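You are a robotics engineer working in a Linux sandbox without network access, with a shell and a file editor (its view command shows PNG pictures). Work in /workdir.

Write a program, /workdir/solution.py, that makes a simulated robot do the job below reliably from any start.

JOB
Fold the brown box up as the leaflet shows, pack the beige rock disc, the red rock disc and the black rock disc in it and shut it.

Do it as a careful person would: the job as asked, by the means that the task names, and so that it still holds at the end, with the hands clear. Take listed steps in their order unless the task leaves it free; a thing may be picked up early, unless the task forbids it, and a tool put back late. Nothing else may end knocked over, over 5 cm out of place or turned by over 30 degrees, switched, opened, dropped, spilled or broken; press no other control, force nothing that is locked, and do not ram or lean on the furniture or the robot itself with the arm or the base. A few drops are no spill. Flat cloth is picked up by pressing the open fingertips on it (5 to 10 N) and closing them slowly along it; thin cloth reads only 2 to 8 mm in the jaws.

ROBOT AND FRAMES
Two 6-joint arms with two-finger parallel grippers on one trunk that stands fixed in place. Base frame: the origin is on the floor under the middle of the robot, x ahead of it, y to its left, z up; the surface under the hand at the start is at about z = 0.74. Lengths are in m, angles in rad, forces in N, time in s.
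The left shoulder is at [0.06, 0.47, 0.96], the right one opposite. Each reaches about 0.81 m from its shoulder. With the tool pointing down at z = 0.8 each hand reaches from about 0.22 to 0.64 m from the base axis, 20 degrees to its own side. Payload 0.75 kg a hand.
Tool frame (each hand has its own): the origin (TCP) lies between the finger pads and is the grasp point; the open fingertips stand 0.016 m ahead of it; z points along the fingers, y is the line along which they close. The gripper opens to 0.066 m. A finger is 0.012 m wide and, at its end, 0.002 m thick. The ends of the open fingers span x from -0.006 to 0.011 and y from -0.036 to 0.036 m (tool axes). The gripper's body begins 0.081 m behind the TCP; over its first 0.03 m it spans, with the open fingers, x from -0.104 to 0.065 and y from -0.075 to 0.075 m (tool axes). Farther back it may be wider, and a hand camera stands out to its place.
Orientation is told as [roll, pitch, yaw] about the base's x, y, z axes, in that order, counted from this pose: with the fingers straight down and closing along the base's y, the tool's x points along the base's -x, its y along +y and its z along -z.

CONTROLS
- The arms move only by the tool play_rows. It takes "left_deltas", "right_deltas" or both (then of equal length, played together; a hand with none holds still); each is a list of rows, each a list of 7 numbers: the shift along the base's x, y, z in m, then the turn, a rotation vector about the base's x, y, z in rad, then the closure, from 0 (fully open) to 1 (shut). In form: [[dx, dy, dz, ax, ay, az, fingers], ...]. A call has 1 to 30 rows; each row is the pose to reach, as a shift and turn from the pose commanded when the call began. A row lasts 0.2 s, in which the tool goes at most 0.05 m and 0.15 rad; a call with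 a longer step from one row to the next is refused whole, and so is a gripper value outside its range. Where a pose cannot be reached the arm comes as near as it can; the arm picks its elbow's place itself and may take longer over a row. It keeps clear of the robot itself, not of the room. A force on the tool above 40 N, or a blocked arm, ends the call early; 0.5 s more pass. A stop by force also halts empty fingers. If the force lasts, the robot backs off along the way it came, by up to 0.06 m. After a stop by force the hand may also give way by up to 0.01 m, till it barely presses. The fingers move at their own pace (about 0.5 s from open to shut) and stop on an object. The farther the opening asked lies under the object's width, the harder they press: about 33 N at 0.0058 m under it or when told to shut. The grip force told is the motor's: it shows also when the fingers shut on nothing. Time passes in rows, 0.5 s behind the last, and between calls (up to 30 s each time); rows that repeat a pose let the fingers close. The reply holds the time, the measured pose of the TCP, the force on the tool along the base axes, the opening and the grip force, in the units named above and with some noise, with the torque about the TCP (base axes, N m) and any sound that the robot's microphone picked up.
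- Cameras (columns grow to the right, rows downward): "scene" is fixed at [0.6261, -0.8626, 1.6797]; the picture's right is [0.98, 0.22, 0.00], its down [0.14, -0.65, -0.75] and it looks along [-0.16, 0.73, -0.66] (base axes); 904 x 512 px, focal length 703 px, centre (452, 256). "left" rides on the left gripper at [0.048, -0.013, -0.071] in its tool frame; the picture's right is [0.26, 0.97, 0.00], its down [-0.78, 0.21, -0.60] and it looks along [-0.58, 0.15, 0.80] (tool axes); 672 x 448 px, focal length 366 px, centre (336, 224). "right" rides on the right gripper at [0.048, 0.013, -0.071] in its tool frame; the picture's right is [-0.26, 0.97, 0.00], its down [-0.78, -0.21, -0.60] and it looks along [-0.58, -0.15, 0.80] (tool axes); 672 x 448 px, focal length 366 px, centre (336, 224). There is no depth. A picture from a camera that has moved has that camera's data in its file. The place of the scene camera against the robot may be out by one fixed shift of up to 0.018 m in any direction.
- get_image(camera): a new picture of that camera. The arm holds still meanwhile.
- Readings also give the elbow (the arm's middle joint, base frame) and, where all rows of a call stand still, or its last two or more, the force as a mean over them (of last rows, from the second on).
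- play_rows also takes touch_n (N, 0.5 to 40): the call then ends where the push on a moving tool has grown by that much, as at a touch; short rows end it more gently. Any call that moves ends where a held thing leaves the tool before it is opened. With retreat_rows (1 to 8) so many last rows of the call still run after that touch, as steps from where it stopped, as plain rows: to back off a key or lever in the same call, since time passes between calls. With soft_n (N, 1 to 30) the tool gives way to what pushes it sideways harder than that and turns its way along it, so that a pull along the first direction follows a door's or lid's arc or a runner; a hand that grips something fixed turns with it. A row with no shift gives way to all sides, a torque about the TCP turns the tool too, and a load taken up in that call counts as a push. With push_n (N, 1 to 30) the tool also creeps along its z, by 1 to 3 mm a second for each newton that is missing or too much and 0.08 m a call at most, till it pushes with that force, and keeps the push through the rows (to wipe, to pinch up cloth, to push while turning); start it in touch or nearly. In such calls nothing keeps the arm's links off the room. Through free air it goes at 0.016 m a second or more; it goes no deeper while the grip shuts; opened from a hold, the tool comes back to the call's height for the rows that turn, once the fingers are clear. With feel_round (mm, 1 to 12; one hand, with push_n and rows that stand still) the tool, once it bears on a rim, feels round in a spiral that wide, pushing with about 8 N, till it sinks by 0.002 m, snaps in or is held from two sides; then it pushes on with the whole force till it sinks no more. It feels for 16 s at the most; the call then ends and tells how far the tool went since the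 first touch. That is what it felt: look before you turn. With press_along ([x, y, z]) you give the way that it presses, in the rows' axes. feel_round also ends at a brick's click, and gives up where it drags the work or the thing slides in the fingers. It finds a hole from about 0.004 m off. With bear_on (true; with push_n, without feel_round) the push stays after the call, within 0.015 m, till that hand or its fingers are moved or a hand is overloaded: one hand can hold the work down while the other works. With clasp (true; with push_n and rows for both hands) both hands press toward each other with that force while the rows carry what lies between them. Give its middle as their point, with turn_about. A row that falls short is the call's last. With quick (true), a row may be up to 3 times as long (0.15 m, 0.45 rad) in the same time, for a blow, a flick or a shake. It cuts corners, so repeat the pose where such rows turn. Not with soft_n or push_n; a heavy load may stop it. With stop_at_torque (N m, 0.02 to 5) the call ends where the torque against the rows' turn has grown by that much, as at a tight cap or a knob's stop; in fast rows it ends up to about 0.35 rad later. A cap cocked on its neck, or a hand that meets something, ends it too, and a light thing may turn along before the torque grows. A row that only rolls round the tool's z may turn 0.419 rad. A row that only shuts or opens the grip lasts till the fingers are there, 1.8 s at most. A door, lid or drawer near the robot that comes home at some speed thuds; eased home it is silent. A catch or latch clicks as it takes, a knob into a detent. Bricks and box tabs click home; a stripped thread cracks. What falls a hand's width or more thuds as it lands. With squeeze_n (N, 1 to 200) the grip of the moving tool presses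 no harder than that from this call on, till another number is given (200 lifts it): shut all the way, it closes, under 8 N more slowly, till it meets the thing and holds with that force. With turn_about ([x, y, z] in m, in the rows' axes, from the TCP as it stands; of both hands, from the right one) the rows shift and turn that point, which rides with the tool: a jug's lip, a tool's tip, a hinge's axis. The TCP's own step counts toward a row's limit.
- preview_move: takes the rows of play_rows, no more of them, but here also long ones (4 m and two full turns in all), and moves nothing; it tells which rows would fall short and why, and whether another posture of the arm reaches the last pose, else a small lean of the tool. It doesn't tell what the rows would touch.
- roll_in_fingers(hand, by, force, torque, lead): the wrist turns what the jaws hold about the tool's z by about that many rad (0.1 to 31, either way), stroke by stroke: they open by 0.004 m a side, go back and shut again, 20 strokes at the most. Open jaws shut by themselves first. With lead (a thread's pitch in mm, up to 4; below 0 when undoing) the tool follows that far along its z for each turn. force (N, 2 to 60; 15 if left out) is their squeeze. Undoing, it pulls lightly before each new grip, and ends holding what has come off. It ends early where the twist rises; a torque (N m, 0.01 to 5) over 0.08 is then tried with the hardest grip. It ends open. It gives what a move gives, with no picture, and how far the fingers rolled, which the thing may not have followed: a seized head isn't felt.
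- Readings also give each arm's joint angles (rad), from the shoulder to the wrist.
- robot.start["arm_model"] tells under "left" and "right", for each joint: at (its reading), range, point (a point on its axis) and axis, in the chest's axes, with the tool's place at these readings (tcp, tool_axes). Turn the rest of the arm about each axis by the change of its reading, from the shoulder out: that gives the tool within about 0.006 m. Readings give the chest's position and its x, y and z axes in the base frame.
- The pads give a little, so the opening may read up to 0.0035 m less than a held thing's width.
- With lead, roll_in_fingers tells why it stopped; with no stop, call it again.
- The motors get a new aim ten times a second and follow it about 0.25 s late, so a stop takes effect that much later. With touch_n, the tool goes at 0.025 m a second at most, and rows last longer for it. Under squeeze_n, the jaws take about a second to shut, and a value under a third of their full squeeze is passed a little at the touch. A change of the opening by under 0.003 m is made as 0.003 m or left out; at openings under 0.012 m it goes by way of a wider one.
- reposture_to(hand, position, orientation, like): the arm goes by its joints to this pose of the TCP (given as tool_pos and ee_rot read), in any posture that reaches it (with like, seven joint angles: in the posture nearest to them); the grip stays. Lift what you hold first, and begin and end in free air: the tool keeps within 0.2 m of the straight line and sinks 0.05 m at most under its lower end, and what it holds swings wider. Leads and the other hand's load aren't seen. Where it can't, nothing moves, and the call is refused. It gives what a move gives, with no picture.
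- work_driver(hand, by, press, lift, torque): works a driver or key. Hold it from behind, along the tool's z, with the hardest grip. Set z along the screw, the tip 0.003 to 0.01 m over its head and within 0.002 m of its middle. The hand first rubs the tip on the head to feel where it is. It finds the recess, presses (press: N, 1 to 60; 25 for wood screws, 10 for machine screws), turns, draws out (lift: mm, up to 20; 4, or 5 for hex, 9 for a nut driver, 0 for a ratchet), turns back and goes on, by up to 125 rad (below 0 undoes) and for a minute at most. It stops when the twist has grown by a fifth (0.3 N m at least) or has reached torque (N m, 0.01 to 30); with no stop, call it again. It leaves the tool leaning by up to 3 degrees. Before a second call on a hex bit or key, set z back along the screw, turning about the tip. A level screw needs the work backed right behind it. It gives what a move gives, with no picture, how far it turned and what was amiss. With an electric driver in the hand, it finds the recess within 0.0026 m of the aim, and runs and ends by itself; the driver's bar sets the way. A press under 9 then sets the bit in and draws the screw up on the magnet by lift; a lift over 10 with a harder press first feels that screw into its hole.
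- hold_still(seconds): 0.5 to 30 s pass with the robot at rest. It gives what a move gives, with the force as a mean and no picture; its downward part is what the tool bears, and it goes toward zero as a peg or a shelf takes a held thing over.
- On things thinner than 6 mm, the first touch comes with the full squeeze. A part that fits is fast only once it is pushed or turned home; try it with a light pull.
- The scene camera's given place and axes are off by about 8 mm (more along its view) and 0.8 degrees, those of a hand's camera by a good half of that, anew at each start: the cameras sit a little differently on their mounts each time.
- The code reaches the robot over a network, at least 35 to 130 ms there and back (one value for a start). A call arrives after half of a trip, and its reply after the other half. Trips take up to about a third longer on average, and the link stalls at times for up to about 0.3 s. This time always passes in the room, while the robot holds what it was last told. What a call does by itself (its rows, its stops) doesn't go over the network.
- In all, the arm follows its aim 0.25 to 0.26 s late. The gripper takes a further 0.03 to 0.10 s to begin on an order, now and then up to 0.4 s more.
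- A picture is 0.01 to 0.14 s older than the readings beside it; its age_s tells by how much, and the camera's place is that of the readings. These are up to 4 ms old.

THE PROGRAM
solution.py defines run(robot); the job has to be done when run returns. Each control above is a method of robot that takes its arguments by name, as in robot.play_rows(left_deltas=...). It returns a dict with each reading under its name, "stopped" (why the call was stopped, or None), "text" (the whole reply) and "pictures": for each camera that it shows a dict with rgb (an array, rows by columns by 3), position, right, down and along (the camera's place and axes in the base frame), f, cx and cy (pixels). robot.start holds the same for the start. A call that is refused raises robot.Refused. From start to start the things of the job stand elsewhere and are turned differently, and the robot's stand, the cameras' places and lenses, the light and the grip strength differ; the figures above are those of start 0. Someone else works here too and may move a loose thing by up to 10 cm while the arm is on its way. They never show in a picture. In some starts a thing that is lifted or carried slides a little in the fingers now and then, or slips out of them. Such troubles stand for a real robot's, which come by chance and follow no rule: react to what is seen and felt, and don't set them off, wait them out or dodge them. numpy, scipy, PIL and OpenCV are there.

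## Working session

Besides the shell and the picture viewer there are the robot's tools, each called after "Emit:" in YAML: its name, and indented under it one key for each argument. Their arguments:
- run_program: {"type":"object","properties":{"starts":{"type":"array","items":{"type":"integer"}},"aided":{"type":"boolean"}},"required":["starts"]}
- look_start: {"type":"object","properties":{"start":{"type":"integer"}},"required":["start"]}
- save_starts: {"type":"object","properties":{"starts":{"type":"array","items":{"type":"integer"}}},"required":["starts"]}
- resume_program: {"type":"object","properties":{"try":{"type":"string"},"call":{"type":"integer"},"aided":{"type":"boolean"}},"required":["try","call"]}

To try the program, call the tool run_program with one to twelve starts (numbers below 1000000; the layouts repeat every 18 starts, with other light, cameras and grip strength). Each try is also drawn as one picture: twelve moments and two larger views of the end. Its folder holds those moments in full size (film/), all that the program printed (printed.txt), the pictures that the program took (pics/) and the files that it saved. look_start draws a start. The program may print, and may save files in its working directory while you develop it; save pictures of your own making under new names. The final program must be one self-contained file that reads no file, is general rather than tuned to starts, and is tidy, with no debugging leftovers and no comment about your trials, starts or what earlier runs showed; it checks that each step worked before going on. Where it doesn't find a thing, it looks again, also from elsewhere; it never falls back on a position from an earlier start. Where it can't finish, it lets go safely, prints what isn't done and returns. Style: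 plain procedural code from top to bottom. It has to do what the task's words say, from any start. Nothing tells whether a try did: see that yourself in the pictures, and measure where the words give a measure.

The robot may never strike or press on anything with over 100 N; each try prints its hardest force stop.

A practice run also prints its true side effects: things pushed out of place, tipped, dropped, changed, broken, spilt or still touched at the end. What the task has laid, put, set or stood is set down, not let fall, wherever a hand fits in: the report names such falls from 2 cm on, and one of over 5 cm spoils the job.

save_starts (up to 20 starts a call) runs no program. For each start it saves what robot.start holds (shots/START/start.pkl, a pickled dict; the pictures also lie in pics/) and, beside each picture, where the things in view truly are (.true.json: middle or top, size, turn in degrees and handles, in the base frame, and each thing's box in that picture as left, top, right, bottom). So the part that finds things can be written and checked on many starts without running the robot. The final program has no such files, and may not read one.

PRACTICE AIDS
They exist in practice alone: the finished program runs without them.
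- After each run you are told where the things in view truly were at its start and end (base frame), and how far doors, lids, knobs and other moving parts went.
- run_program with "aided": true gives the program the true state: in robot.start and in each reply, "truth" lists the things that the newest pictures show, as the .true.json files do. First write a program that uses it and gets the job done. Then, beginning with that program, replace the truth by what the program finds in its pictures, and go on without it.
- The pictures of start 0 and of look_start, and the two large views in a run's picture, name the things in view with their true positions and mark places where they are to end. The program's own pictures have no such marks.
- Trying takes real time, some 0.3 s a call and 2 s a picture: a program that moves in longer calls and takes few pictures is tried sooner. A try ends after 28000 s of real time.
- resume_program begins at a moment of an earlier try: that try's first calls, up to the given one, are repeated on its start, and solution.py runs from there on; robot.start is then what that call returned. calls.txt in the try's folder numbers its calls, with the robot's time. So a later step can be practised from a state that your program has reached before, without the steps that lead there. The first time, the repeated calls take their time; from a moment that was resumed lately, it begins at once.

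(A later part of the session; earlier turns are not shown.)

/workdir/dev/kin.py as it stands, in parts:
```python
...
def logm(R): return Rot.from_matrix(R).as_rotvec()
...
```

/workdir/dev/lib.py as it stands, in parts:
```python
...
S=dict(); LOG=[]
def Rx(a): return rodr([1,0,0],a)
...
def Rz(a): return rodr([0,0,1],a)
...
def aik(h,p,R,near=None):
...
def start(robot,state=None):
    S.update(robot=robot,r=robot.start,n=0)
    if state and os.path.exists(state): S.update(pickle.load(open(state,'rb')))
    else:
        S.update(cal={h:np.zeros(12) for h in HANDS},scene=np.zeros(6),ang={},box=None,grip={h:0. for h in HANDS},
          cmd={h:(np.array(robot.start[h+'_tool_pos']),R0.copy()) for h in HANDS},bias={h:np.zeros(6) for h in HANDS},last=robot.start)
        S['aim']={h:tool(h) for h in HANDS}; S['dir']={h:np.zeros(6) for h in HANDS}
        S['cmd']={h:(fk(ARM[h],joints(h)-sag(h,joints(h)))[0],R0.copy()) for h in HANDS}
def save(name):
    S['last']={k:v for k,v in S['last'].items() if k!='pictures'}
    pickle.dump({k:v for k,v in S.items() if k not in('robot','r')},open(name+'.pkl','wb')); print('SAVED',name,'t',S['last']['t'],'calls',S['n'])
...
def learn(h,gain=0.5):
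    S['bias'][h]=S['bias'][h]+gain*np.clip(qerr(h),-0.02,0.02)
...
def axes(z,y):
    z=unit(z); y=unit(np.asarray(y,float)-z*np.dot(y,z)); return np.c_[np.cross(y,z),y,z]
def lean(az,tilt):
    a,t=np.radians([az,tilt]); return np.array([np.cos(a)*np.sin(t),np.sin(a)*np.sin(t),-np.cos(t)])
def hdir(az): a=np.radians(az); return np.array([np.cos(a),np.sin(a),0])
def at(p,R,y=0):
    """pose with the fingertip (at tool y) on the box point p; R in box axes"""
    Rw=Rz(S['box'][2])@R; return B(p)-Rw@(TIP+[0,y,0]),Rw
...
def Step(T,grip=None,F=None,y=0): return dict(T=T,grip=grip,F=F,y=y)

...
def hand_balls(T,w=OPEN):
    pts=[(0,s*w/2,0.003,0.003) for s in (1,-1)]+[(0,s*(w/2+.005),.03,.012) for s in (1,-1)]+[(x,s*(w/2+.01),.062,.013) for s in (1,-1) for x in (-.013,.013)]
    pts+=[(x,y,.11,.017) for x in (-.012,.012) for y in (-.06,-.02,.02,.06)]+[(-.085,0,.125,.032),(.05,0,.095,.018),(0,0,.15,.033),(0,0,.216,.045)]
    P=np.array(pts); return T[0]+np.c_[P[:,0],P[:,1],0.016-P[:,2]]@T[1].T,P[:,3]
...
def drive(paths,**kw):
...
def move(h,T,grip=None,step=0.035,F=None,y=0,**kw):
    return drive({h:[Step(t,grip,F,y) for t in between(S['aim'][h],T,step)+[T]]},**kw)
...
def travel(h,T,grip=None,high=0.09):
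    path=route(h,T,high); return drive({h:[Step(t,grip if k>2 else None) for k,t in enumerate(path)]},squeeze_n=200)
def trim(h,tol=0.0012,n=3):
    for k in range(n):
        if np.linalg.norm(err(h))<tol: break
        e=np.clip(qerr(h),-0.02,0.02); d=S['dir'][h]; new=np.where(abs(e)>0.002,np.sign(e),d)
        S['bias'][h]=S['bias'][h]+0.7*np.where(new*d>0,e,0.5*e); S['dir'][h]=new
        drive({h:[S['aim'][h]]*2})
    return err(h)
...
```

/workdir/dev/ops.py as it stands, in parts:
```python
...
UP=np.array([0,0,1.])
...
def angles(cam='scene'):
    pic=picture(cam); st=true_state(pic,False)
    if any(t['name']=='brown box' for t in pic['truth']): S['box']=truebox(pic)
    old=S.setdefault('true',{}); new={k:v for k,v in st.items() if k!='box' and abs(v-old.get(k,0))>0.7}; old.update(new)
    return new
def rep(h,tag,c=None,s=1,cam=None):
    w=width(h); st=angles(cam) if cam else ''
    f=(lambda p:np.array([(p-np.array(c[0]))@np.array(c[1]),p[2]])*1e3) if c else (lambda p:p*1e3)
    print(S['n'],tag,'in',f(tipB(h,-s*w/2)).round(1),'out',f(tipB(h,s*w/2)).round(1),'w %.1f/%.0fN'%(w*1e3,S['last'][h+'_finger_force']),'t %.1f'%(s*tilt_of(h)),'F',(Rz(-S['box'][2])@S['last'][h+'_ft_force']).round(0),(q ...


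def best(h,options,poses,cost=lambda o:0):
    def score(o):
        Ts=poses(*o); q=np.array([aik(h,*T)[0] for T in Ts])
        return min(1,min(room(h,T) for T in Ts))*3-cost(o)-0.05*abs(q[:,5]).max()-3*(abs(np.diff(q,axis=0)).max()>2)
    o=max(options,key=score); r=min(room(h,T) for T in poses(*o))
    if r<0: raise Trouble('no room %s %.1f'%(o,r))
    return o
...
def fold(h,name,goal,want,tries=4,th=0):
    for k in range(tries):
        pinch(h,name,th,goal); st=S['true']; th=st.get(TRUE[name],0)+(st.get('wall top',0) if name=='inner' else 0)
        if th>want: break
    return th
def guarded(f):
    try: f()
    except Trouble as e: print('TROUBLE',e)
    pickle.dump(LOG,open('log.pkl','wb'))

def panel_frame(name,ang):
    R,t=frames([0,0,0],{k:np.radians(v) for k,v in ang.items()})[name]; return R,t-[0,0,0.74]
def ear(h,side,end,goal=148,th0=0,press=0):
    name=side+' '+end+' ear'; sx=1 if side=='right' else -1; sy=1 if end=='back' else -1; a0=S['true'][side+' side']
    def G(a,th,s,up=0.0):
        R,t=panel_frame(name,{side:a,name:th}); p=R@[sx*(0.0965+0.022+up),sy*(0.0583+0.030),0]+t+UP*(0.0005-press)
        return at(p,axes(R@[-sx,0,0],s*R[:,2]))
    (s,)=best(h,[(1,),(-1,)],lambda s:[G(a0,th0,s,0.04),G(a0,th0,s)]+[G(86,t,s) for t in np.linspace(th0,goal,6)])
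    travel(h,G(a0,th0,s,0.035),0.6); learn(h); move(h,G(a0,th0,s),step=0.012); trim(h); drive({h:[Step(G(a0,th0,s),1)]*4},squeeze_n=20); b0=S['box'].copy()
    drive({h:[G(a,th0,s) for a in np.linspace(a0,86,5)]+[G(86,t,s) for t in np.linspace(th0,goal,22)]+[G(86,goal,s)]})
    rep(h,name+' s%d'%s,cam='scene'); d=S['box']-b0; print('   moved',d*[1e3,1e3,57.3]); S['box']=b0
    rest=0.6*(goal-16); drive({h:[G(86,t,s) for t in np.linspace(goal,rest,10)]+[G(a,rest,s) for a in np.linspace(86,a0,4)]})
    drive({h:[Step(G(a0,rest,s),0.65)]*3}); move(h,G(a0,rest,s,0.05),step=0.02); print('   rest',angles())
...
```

```bash
cd /workdir; python3 - <<'E'
s=open('dev/ops.py').read()
s=s[:s.index("def ear(")]
s+='''def ear(h,side,end,goal=150,th0=0,press=4,pitch=2.5):
    name=side+' '+end+' ear'; sx=1 if side=='right' else -1; sy=1 if end=='back' else -1; a0=S['true'][side+' side']; A=88
    shift=np.array([sx*0.022*np.cos(np.radians(a0))*0.7,0,0]); corner=np.array([sx*0.0965,sy*0.0583,0])
    def G(th,s,up=0.0,k=0):
        R,t=panel_frame(name,{side:A,name:th}); p=R@[sx*(0.0965+0.022),sy*(0.0583+0.030),0]+t+UP*up; Q=Rx(sy*k*np.radians(pitch))
        return at(corner+Q@(p-corner)+shift,Q@axes(R@[-sx,0,0],s*R[:,2]))
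    (s,)=best(h,[(1,),(-1,)],lambda s:[G(th0,s,0.04)]+[G(t,s) for t in np.linspace(th0,goal,6)]); F=-UP*press
    travel(h,G(th0,s,0.035),0.5); learn(h); move(h,G(th0,s),step=0.012); trim(h); drive({h:[Step(G(th0,s),1)]*4},squeeze_n=20); b0=S['box'].copy()
    drive({h:[Step(G(t,s,0,1),1,F) for t in [th0,*np.linspace(th0,goal,22),goal]]})
    rep(h,name+' s%d'%s,cam='scene'); d=S['box']-b0; print('   moved',d*[1e3,1e3,57.3]); S['box']=b0
    rest=0.6*(goal-16); drive({h:[Step(G(t,s,0,1),1,F) for t in np.linspace(goal,rest,10)]+[G(rest,s)]})
    drive({h:[Step(G(rest,s),0.65)]*3}); move(h,G(rest,s,0.06),step=0.02); print('   rest',angles())
HOME=np.array([0.345,0.135,np.radians(-35)])
'''
open('dev/ops.py','w').write(s)
E
cat > solution.py <<'E'
import sys; sys.path.insert(0,'/workdir/dev')
from ops import *
def job():
    print(angles())
    for side,end in (('left','front'),('left','back'),('right','back'),('right','front')): ear('left',side,end)
    save('ears')
    fold('left','inner',100,20,4); save('inner')
def run(robot):
    start(robot,'/workdir/runs/025_start17/home.pkl')
    guarded(job)
E
```

```text
(no output)
```

Emit:
resume_program:
  try: "runs/025_start17"
  call: 195
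  aided: true

```text
start 17: the program ran to its end; ended at 327 s after 1 calls; force stops 0; side effects: none; picture: runs/026_start17/film.png
truly, at the start (base frame, m): brown box middle [0.323, 0.096, 0.741], turned -53.0 degrees; rock disc middle [0.495, -0.156, 0.753], turned -60.0 degrees; brown box inside top [0.325, 0.097, 0.743], turned -53.0 degrees; rock disc middle [0.552, -0.099, 0.753], turned -45.0 degrees; rock disc middle [0.608, -0.043, 0.753], turned -30.0 degrees; brown box back wall middle [0.39, 0.147, 0.741], turned to -0.0 degrees (shut 90.0, open 0.0); brown box front wall middle [0.257, 0.046, 0.741], turned to -0.0 degrees (shut 90.0, open 0.0); brown box right side middle [0.395, 0.002, 0.741], turned to 0.0 degrees (shut 90.0, open 0.0); brown box wall top middle [0.237, 0.031, 0.741], turned to -0.0 degrees (shut 90.0, open 0.0); brown box right front ear middle [0.327, -0.049, 0.741], turned to -0.0 degrees (shut 90.0, open 0.0); brown box right back ear middle [0.461, 0.053, 0.741], turned to 0.0 degrees (shut 90.0, open 0.0); brown box left side middle [0.252, 0.19, 0.741], turned to 0.0 degrees (shut 90.0, open 0.0); brown box inner wall middle [0.218, 0.016, 0.741], turned to 0.0 degrees (shut 90.0, open 0.0); brown box lid middle [0.452, 0.194, 0.741], turned to -0.0 degrees (shut 90.0, open 0.0); brown box left back ear middle [0.318, 0.24, 0.741], turned to 0.0 degrees (shut 90.0, open 0.0); brown box left front ear middle [0.184, 0.138, 0.741], turned to -0.0 degrees (shut 90.0, open 0.0)
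truly, at the end (base frame, m): brown box middle [0.348, 0.124, 0.742], turned -35.0 degrees; rock disc middle [0.495, -0.156, 0.753], turned -60.0 degrees; brown box inside top [0.349, 0.125, 0.743], turned -35.0 degrees; rock disc middle [0.552, -0.099, 0.753], turned -45.0 degrees; rock disc middle [0.608, -0.043, 0.753], turned -30.0 degrees; brown box left side middle [0.263, 0.183, 0.762], turned to 71.9 degrees (shut 90.0, open 0.0); brown box left back ear middle [0.31, 0.251, 0.762], turned to -1.5 degrees (shut 90.0, open 0.0); brown box left front ear middle [0.214, 0.113, 0.762], turned to -1.7 degrees (shut 90.0, open 0.0); brown box back wall middle [0.395, 0.192, 0.742], turned to 0.0 degrees (shut 90.0, open 0.0); brown box left lid wing middle [0.353, 0.32, 0.742], turned to 0.2 degrees (shut 90.0, open 0.0); brown box front wall middle [0.3, 0.055, 0.742], turned to 0.1 degrees (shut 90.0, open 0.0); brown box wall top middle [0.286, 0.035, 0.742], turned to -0.0 degrees (shut 90.0, open 0.0); brown box inner wall middle [0.272, 0.015, 0.742], turned to -0.0 degrees (shut 90.0, open 0.0); brown box lid middle [0.44, 0.256, 0.742], turned to -0.0 degrees (shut 90.0, open 0.0); brown box right side middle [0.433, 0.065, 0.762], turned to 71.2 degrees (shut 90.0, open 0.0); brown box right back ear middle [0.48, 0.132, 0.762], turned to -1.1 degrees (shut 90.0, open 0.0)
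truly, parts that move: brown box back wall turns from 90 (shut) to 0 (open) degrees: -0 at the start, -0.1 to -0 on the way, 0 at the end; brown box front wall turns from 90 (shut) to 0 (open) degrees: -0 at the start, -0 to 0.1 on the way, 0.1 at the end; brown box right side turns from 90 (shut) to 0 (open) degrees: 0 at the start, 0 to 71.4 on the way, 71.2 at the end; brown box wall top turns from 90 (shut) to 0 (open) degrees: -0 at the start, -0 to -0 on the way, -0 at the end; brown box right front ear turns from 90 (shut) to 0 (open) degrees: -0 at the start, -0 to -0 on the way, -0 at the end; brown box right back ear turns from 90 (shut) to 0 (open) degrees: 0 at the start, -1.1 to 0 on the way, -1.1 at the end; brown box left side turns from 90 (shut) to 0 (open) degrees: 0 at the start, 0 to 72.2 on the way, 71.9 at the end; brown box inner wall turns from 90 (shut) to 0 (open) degrees: 0 at the start, 0 to 0 on the way, -0 at the end
{}
TROUBLE no room (1,) -2.0
```

```bash
cd /workdir; cat > solution.py <<'E'
import sys; sys.path.insert(0,'/workdir/dev')
from ops import *
def run(robot):
    start(robot,'/workdir/runs/025_start17/home.pkl'); h='left'
    move(h,(np.array([0.36,0.15,0.93]),S['aim'][h][1])); travel(h,(np.array([0.36,0.15,0.93]),Rz(-0.6)@R0))
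    rng=np.random.default_rng(0); out=[]; p0,Ra=S['cmd'][h]
    while len(out)<110:
        tilt=rng.choice([0,0,10,25,40]); z=lean(rng.uniform(0,360),tilt); R=axes(z,hdir(rng.uniform(0,360))); y=rng.uniform(0,0.3); zz=rng.uniform(0.755,0.82); g=rng.choice([0.,1.])
        xs=np.arange(0.32,0.10,-0.008); Q=[aik(h,np.array([x,y,zz]),R) for x in xs]
        if min(q[1] for q in Q[:20])<0.1 or min(q[0][4] for q in Q)<0.3 or abs(Q[0][0][5])>2.3: continue
        rows=[[*map(float,np.array([x,y,zz])-p0),*map(float,logm(R@Ra.T)),float(g)] for x in xs]
        r=robot.preview_move(left_deltas=rows); out.append((R,y,zz,g,xs,r['text']))
    pickle.dump(out,open('prev.pkl','wb'))
    for o in out[:2]: print(o[-1][:500])
E
```

```text
(no output)
```

Emit:
resume_program:
  try: "runs/025_start17"
  call: 195

```text
start 17: the program ran to its end; ended at 344 s after 112 calls; force stops 0; side effects: none; picture: runs/027_start17/film.png
truly, at the start (base frame, m): brown box middle [0.323, 0.096, 0.741], turned -53.0 degrees; rock disc middle [0.495, -0.156, 0.753], turned -60.0 degrees; brown box inside top [0.325, 0.097, 0.743], turned -53.0 degrees; rock disc middle [0.552, -0.099, 0.753], turned -45.0 degrees; rock disc middle [0.608, -0.043, 0.753], turned -30.0 degrees; brown box back wall middle [0.39, 0.147, 0.741], turned to -0.0 degrees (shut 90.0, open 0.0); brown box front wall middle [0.257, 0.046, 0.741], turned to -0.0 degrees (shut 90.0, open 0.0); brown box right side middle [0.395, 0.002, 0.741], turned to 0.0 degrees (shut 90.0, open 0.0); brown box wall top middle [0.237, 0.031, 0.741], turned to -0.0 degrees (shut 90.0, open 0.0); brown box right front ear middle [0.327, -0.049, 0.741], turned to -0.0 degrees (shut 90.0, open 0.0);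 brown box right back ear middle [0.461, 0.053, 0.741], turned to 0.0 degrees (shut 90.0, open 0.0); brown box left side middle [0.252, 0.19, 0.741], turned to 0.0 degrees (shut 90.0, open 0.0); brown box inner wall middle [0.218, 0.016, 0.741], turned to 0.0 degrees (shut 90.0, open 0.0); brown box lid middle [0.452, 0.194, 0.741], turned to -0.0 degrees (shut 90.0, open 0.0); brown box left back ear middle [0.318, 0.24, 0.741], turned to 0.0 degrees (shut 90.0, open 0.0); brown box left front ear middle [0.184, 0.138, 0.741], turned to -0.0 degrees (shut 90.0, open 0.0)
truly, at the end (base frame, m): brown box middle [0.348, 0.124, 0.742], turned -35.0 degrees; rock disc middle [0.495, -0.156, 0.753], turned -60.0 degrees; brown box inside top [0.349, 0.125, 0.743], turned -35.0 degrees; rock disc middle [0.552, -0.099, 0.753], turned -45.0 degrees; rock disc middle [0.608, -0.043, 0.753], turned -30.0 degrees; brown box back wall middle [0.395, 0.192, 0.742], turned to 0.0 degrees (shut 90.0, open 0.0); brown box left side middle [0.263, 0.183, 0.762], turned to 71.9 degrees (shut 90.0, open 0.0); brown box right side middle [0.433, 0.065, 0.762], turned to 71.2 degrees (shut 90.0, open 0.0); brown box left back ear middle [0.31, 0.251, 0.762], turned to -1.5 degrees (shut 90.0, open 0.0); brown box right back ear middle [0.48, 0.132, 0.762], turned to -1.1 degrees (shut 90.0, open 0.0); brown box front wall middle [0.3, 0.055, 0.742], turned to 0.1 degrees (shut 90.0, open 0.0); brown box left front ear middle [0.214, 0.113, 0.762], turned to -1.7 degrees (shut 90.0, open 0.0); brown box right front ear middle [0.384, -0.006, 0.762], turned to -1.1 degrees (shut 90.0, open 0.0); brown box lid middle [0.44, 0.256, 0.742], turned to -0.0 degrees (shut 90.0, open 0.0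); brown box wall top middle [0.286, 0.035, 0.742], turned to -0.0 degrees (shut 90.0, open 0.0); brown box inner wall middle [0.272, 0.015, 0.742], turned to -0.0 degrees (shut 90.0, open 0.0)
truly, parts that move: brown box back wall turns from 90 (shut) to 0 (open) degrees: -0 at the start, -0 to -0 on the way, 0 at the end; brown box front wall turns from 90 (shut) to 0 (open) degrees: -0 at the start, -0 to 0.1 on the way, 0.1 at the end; brown box right side turns from 90 (shut) to 0 (open) degrees: 0 at the start, 0 to 71.2 on the way, 71.2 at the end; brown box wall top turns from 90 (shut) to 0 (open) degrees: -0 at the start, -0 to -0 on the way, -0 at the end; brown box right front ear turns from 90 (shut) to 0 (open) degrees: -0 at the start, -1.1 to -0 on the way, -1.1 at the end; brown box right back ear turns from 90 (shut) to 0 (open) degrees: 0 at the start, -1.1 to 0 on the way, -1.1 at the end; brown box left side turns from 90 (shut) to 0 (open) degrees: 0 at the start, 0 to 71.9 on the way, 71.9 at the end; brown box inner wall turns from 90 (shut) to 0 (open) degrees: 0 at the start, 0 to 0 on the way, -0 at the end
left hand would fall short: row 15, 16, 17, 18, 19, 20, 21, 22, 23, 24, 25, 26, 27, 28 (row 15: the arm would meet the robot's body; short by 0.01 m and 0.0 rad; no clear posture reaches the last pose from here)
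left hand would fall short: row 7, 8, 9, 10, 11, 12, 13, 14, 15, 16, 17, 18, 19, 20, 21, 22, 23, 24, 25, 26, 27, 28 (row 7: the arm would meet the robot's body; short by 0.007 m and 0.0 rad; no clear posture reaches the last pose from here)
```

```bash
cd /workdir; cat > dev/t21.py <<'E'
import sys,re; sys.path.insert(0,'/workdir/dev')
from lib import *
D=[]
for R,y,z,g,xs,t in pickle.load(open('runs/027_start17/prev.pkl','rb')):
    m=re.search(r"\(row (\d+): (.*?); short by ([\d.]+) m",t)
    if m and 'body' in m[2] and int(m[1])>1: D.append((R,y,z,g,xs[int(m[1])-1]+0.004,float(m[3])))
    else: print('skip',t[-150:])
def lim(R,y,z,g,par):
    P,r=hand_balls((np.array([0,y,z]),R),OPEN*(1-g)); r=r.copy(); r[:4]+=par[3]; r[4:8]+=par[4]; r[8:16]+=par[5]; r[16]+=par[6]; r[17]+=par[7]; r[18:]+=par[8]
    dz=np.maximum(np.maximum(P[:,2]-par[1],par[2]-P[:,2]),0)
    need=np.where(dz<r,par[0]+np.sqrt(np.maximum(r*r-dz*dz,0)),par[0]-(dz-r)*6)-P[:,0]
    return need.max()
x0=np.array([0.165,0.833,0.78,.01,.01,.01,.01,.01,.01])
f=lambda p:np.r_[[lim(*d[:4],p)-d[4] for d in D],(p-x0)*0.05]
o=least_squares(f,x0,loss='soft_l1',f_scale=0.004,diff_step=0.01); r=o.fun[:len(D)]
print(o.x,len(D),np.percentile(r*1e3,[0,5,25,50,75,95,100]))
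for d,e in zip(D,r):
    if abs(e)>0.012: print(d[0][:,2].round(2),d[0][:,0].round(2),np.round(d[1:],3),round(e,3))
E
python3 dev/t21.py
```

```text
skip  23, 24, 25, 26, 27, 28 (row 1: the arm would meet the robot's body; short by 0.026 m and 0.454 rad; no clear posture reaches the last pose from here)
[ 0.1575  0.8413  0.7337  0.018   0.0208  0.0138 -0.0519 -0.0216  0.01  ] 109 [-39.1178 -15.8245  -8.3083   0.1435   7.9661  19.2509  23.2419]
[ 0.01  0.17 -0.98] [0.69 0.71 0.13] [0.018 0.777 1.    0.228 0.004] -0.02
[-0. -0. -1.] [ 0.03  1.   -0.  ] [0.285 0.785 0.    0.22  0.004] 0.015
[-0.64  0.01 -0.77] [ 0.18 -0.97 -0.16] [0.236 0.782 1.    0.204 0.003] -0.017
[-0. -0. -1.] [ 0.41  0.91 -0.  ] [0.034 0.802 1.    0.22  0.004] -0.015
[ 0.38  0.52 -0.77] [0.14 0.79 0.6 ] [0.267 0.808 1.    0.26  0.004] 0.015
[-0.16  0.06 -0.98] [ 0.42  0.91 -0.01] [0.012 0.803 1.    0.212 0.006] -0.015
[-0.38  0.18 -0.91] [0.21 0.97 0.1 ] [0.169 0.772 0.    0.204 0.006] 0.012
[-0. -0. -1.] [ 0.82  0.58 -0.  ] [0.044 0.781 1.    0.22  0.008] -0.012
[-0.16  0.07 -0.98] [-0.07 -1.   -0.06] [0.293 0.805 0.    0.204 0.009] 0.02
[ 0. -0. -1.] [-0.17 -0.98  0.  ] [0.274 0.805 0.    0.212 0.009] 0.023
[-0.1  -0.14 -0.98] [ 0.51  0.84 -0.17] [0.02  0.809 1.    0.212 0.006] -0.014
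[-0.  0. -1.] [0.04 1.   0.  ] [0.234 0.787 0.    0.22  0.004] 0.015
[ 0. -0. -1.] [-0.52  0.85 -0.  ] [0.213 0.806 0.    0.212 0.01 ] 0.021
[ 0. -0. -1.] [-0.46 -0.89  0.  ] [0.294 0.818 1.    0.212 0.003] -0.015
[-0.15 -0.09 -0.98] [-0.25  0.97 -0.05] [0.213 0.792 1.    0.212 0.009] -0.015
[-0. -0. -1.] [ 0.92  0.39 -0.  ] [0.299 0.778 1.    0.22  0.004] -0.013
[-0.  0. -1.] [0.59 0.8  0.  ] [0.026 0.8   1.    0.22  0.006] -0.013
[-0. -0. -1.] [ 0.58  0.81 -0.  ] [0.103 0.771 0.    0.22  0.012] 0.014
[ 0.  0. -1.] [-0.8 -0.6 -0. ] [0.156 0.783 1.    0.22  0.009] -0.012
[-0.  0. -1.] [-0.21 -0.98  0.  ] [0.247 0.799 1.    0.22  0.004] -0.016
[ 0.14  0.4  -0.91] [0.16 0.89 0.42] [0.201 0.79  1.    0.228 0.007] 0.022
[ 0.61  0.19 -0.77] [-0.78  0.26 -0.56] [0.191 0.806 1.    0.276 0.009] -0.017
[-0.37 -0.2  -0.91] [ 0.17 -0.98  0.14] [0.107 0.796 0.    0.204 0.004] 0.013
[-0.6  -0.23 -0.77] [-0.52 -0.61  0.59] [0.187 0.793 1.    0.204 0.004] -0.018
[ 0.  0. -1.] [0.18 0.98 0.  ] [0.269 0.817 0.    0.212 0.003] 0.016
[-0. -0. -1.] [-0.89 -0.45  0.  ] [0.215 0.786 1.    0.22  0.004] -0.013
[-0.46  0.44 -0.77] [-0.52  0.56  0.64] [0.128 0.796 0.    0.196 0.011] 0.012
[-0.24 -0.6  -0.77] [-0.64 -0.5   0.59] [0.275 0.804 0.    0.204 0.011] 0.016
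[ 0. -0. -1.] [-0.16  0.99 -0.  ] [0.055 0.771 0.    0.22  0.009] 0.019
[ 0.02  0.64 -0.77] [ 0.98 -0.15 -0.11] [0.143 0.765 0.    0.252 0.006] -0.039
[ 0. -0. -1.] [-0.95  0.31 -0.  ] [0.168 0.794 0.    0.204 0.011] 0.013
[ 0.17 -0.01 -0.98] [-0.51 -0.86 -0.08] [0.055 0.806 0.    0.228 0.003] 0.014
[-0.35 -0.24 -0.91] [-0.71 -0.56  0.42] [0.221 0.794 0.    0.196 0.011] 0.015
[-0. -0. -1.] [-0.09  1.    0.  ] [0.034 0.765 0.    0.22  0.007] 0.023
[ 0.  0. -1.] [-0.54 -0.84 -0.  ] [0.132 0.82  0.    0.204 0.011] 0.02
```

```bash
cd /workdir; cat > dev/t21.py <<'E'
import sys,re; sys.path.insert(0,'/workdir/dev')
from lib import *
from scipy.optimize import differential_evolution
D=[]
for R,y,z,g,xs,t in pickle.load(open('runs/027_start17/prev.pkl','rb')):
    m=re.search(r"\(row (\d+): (.*?); short by ([\d.]+) m",t)
    if m and 'body' in m[2] and int(m[1])>1: D.append((R,y,z,g,xs[int(m[1])-1]+0.004,float(m[3])))
Rs=np.array([d[0] for d in D]); Z=np.array([d[2] for d in D]); X=np.array([d[4] for d in D])
def lim(p):
    top,bot=p[:2]; B_=p[2:].reshape(-1,5); C=[];r=[]
    for x,y,d0,d1,rr in B_:
        for d in np.linspace(d0,d1,6):
            for s in (1,-1): C.append([x,s*y,0.016-d]); r.append(rr)
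    P=np.einsum('nij,kj->nki',Rs,np.array(C)); r=np.array(r); z=P[...,2]+Z[:,None]
    dz=np.maximum(np.maximum(z-top,bot-z),0)
    return (np.where(dz<r,0.165+np.sqrt(np.maximum(r*r-dz*dz,0)),-1)-P[...,0]).max(1)
bd=[(.82,.85),(.76,.8)]+[(-.01,.01),(0,.05),(0,.1),(.05,.25),(.01,.08)]+[(-.1,0.0),(0,.06),(0.03,.14),(.08,.2),(.01,.07)]
o=differential_evolution(lambda p:np.abs(lim(p)-X).mean(),bd,maxiter=150,popsize=12,seed=1,tol=1e-4); print(o.x,o.fun,np.percentile((lim(o.x)-X)*1e3,[0,5,25,50,75,95,100]))
v=Rs[:,2,2]<-0.999; print(sorted((round(z,3),round(x,3),round(abs(R[0,1]),1)) for z,x,R in zip(Z[v],X[v],Rs[v])))
E
python3 dev/t21.py | sed 's/np.float64//g'
```

```text
[ 0.85    0.7885 -0.0001  0.0139  0.0378  0.1907  0.0348 -0.0001  0.0276  0.1142  0.1195  0.0482] 0.0048011264604151125 [-31.7254  -8.9329  -3.4247  -0.       3.0564  11.1277  18.7822]
[((0.759), (0.252), (0.9)), ((0.759), (0.252), (1.0)), ((0.761), (0.204), (0.1)), ((0.761), (0.252), (0.9)), ((0.765), (0.22), (0.5)), ((0.765), (0.22), (1.0)), ((0.766), (0.204), (0.1)), ((0.768), (0.228), (0.9)), ((0.771), (0.22), (0.5)), ((0.771), (0.22), (0.8)), ((0.771), (0.22), (1.0)), ((0.772), (0.212), (0.3)), ((0.773), (0.228), (0.9)), ((0.774), (0.212), (0.2)), ((0.776), (0.22), (0.7)), ((0.778), (0.22), (0.4)), ((0.778), (0.228), (0.8)), ((0.781), (0.22), (0.6)), ((0.781), (0.228), (0.9)), ((0.783), (0.22), (0.6)), ((0.785), (0.22), (1.0)), ((0.786), (0.22), (0.4)), ((0.787), (0.22), (1.0)), ((0.788), (0.22), (0.7)), ((0.793), (0.204), (0.2)), ((0.794), (0.204), (0.3)), ((0.799), (0.22), (1.0)), ((0.8), (0.22), (0.8)), ((0.802), (0.212), (0.6)), ((0.802), (0.22), (0.9)), ((0.804), (0.204), (0.2)), ((0.804), (0.212), (0.7)), ((0.804), (0.212), (1.0)), ((0.805), (0.212), (1.0)), ((0.806), (0.212), (0.9)), ((0.808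), (0.212), (0.7)), ((0.809), (0.204), (0.4)), ((0.809), (0.212), (0.9)), ((0.817), (0.212), (1.0)), ((0.818), (0.212), (0.9)), ((0.819), (0.196), (0.4)), ((0.82), (0.204), (0.8))]
```

```bash
cd /workdir; python3 - <<'E'
s=open('dev/t21.py').read()
s=s[:s.index('def lim')]+'''
SG=np.array([(a,b) for a in (1,-1) for b in (1,-1)])
def lim(p):
    top,bot,front=p[:3]; C=[]
    for d in np.linspace(0,1,12): C+=[(a*(p[3]+(p[4]-p[3])*d),b*(p[5]+(p[6]-p[5])*d),0.016-d*0.095) for a,b in SG]
    for d in np.linspace(p[7],p[8],5): C+=[(a*p[9],b*p[10],0.016-d) for a,b in SG]
    for d in np.linspace(p[11],0.16,5): C+=[(-p[12],b*p[13],0.016-d) for b in (1,-1)]+[(p[14],b*0.02,0.016-d+0.03) for b in (1,-1)]
    P=np.einsum('nij,kj->nki',Rs,np.array(C)); z=P[...,2]+Z[:,None]
    dz=np.maximum(np.maximum(z-top,bot-z),0)
    return (front-P[...,0]-dz*5).max(1)
bd=[(.83,.86),(.76,.8),(.17,.18),(0,.04),(0.01,.05),(0.01,.06),(.02,.07),(.07,.11),(.11,.15),(.01,.05),(.06,.09),(.09,.15),(.06,.12),(.01,.04),(.03,.07)]
o=differential_evolution(lambda p:np.abs(lim(p)-X).mean(),bd,maxiter=200,popsize=12,seed=1,tol=1e-4); print(o.x,o.fun,np.percentile((lim(o.x)-X)*1e3,[0,5,25,50,75,95,100]))
for d,e in zip(D,lim(o.x)-X):
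    if abs(e)>0.011: print(d[0][:,2].round(2),d[0][:,0].round(2),np.round(d[1:],3),round(e,3))
'''
open('dev/t21.py','w').write(s)
E
python3 dev/t21.py
```

```text
[0.8368 0.7803 0.1766 0.0079 0.0299 0.021  0.0497 0.0921 0.1157 0.0177 0.0719 0.1244 0.1026 0.0243 0.0535] 0.002546993155376106 [-6.2478 -4.1646 -2.1366 -0.0016  2.926   6.4173  9.7212]
```

```bash
cd /workdir; ls; ls dev; cat last.sh; wc -l dev/*.py; cat dev/kin.py
```

```text
dev
last.sh
pics
runs
shots
solution.py
start0
v
__pycache__
boxm.py
kin.py
lay.pkl
lib.py
ops.py
pnp.pkl
rect.py
t1.py
t2.py
t20.py
t21.py
t3.py
t4.py
t5.py
t6.py
t7.py
t8.py
t9.py
#!/bin/sh
cat $(ls -d /workdir/runs/* | tail -1)/printed.txt
  116 dev/boxm.py
   33 dev/kin.py
  255 dev/lib.py
  106 dev/ops.py
   17 dev/rect.py
   14 dev/t1.py
   26 dev/t2.py
   19 dev/t20.py
   22 dev/t21.py
   34 dev/t3.py
   23 dev/t4.py
   31 dev/t5.py
    5 dev/t6.py
   24 dev/t7.py
   22 dev/t8.py
    7 dev/t9.py
  754 total
import numpy as np
from scipy.spatial.transform import Rotation as Rot
R0=np.diag([-1.,1,-1])
def rpy(a): return Rot.from_euler('xyz',a).as_matrix()@R0
def expm(w): return Rot.from_rotvec(w).as_matrix()
def logm(R): return Rot.from_matrix(R).as_rotvec()
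def unit(v): v=np.asarray(v,float); return v/np.linalg.norm(v)
J6=[0,1,3,4,5,6]
def nominal(h):
    s=1 if h=='left' else -1; y=0.47*s
    return dict(at=np.array([0,0,np.pi/2,0,0,0]),pt=np.array([[.06,y,.912],[.06,y,.96],[.1196,y,1.26],[.3196,y,1.26],[.4195,y,1.26],[.5242,y,1.26]]),
      ax=np.array([[0,0,-s],[0,1,0],[0,1,0],[-s,0,0],[0,1,0],[-s,0,0]],float),tcp=np.array([.6193,y,1.26]),R=np.array([[0,0,1.],[0,1,0],[-1,0,0]]),
      rng=np.array([[-3.05,3.05],[-1.815,1.2217],[.035,3.106],[-3.05,3.05],[-1.8326,2.199],[-3.05,3.05]]))
ARM={h:nominal(h) for h in ('left','right')}
def rodr(a,t):
    K=np.array([[0,-a[2],a[1]],[a[2],0,-a[0]],[-a[1],a[0],0]])
    return np.eye(3)+np.sin(t)*K+(1-np.cos(t))*K@K
def fk(m,q):
    R=np.eye(3); t=np.zeros(3); P=[];A=[]
    for j in range(6):
        p=R@m['pt'][j]+t; a=R@m['ax'][j]; P.append(p);A.append(a)
        Q=rodr(a,q[j]-m['at'][j]); R=Q@R; t=Q@(t-p)+p
    return R@m['tcp']+t,R@m['R'],np.array(P),np.array(A)
def jac(p,P,A): return np.vstack([np.cross(A,p-P).T,A.T])
def ik(m,p,R,q=None,it=60):
    q=(np.array([.9,.4,1.2,0,1.5,.9]) if q is None else q).copy()
    for _ in range(it):
        pp,RR,P,A=fk(m,q); e=np.r_[p-pp,0.2*logm(R@RR.T)]
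        if np.linalg.norm(e)<1e-5: break
        J=jac(pp,P,A); J[3:]*=0.2
        d=J.T@np.linalg.solve(J@J.T+1e-4*np.eye(6),e); d*=min(1,0.4/np.abs(d).max())
        q=np.clip(q+d,m['rng'][:,0],m['rng'][:,1])
    return q,np.linalg.norm(e)
```

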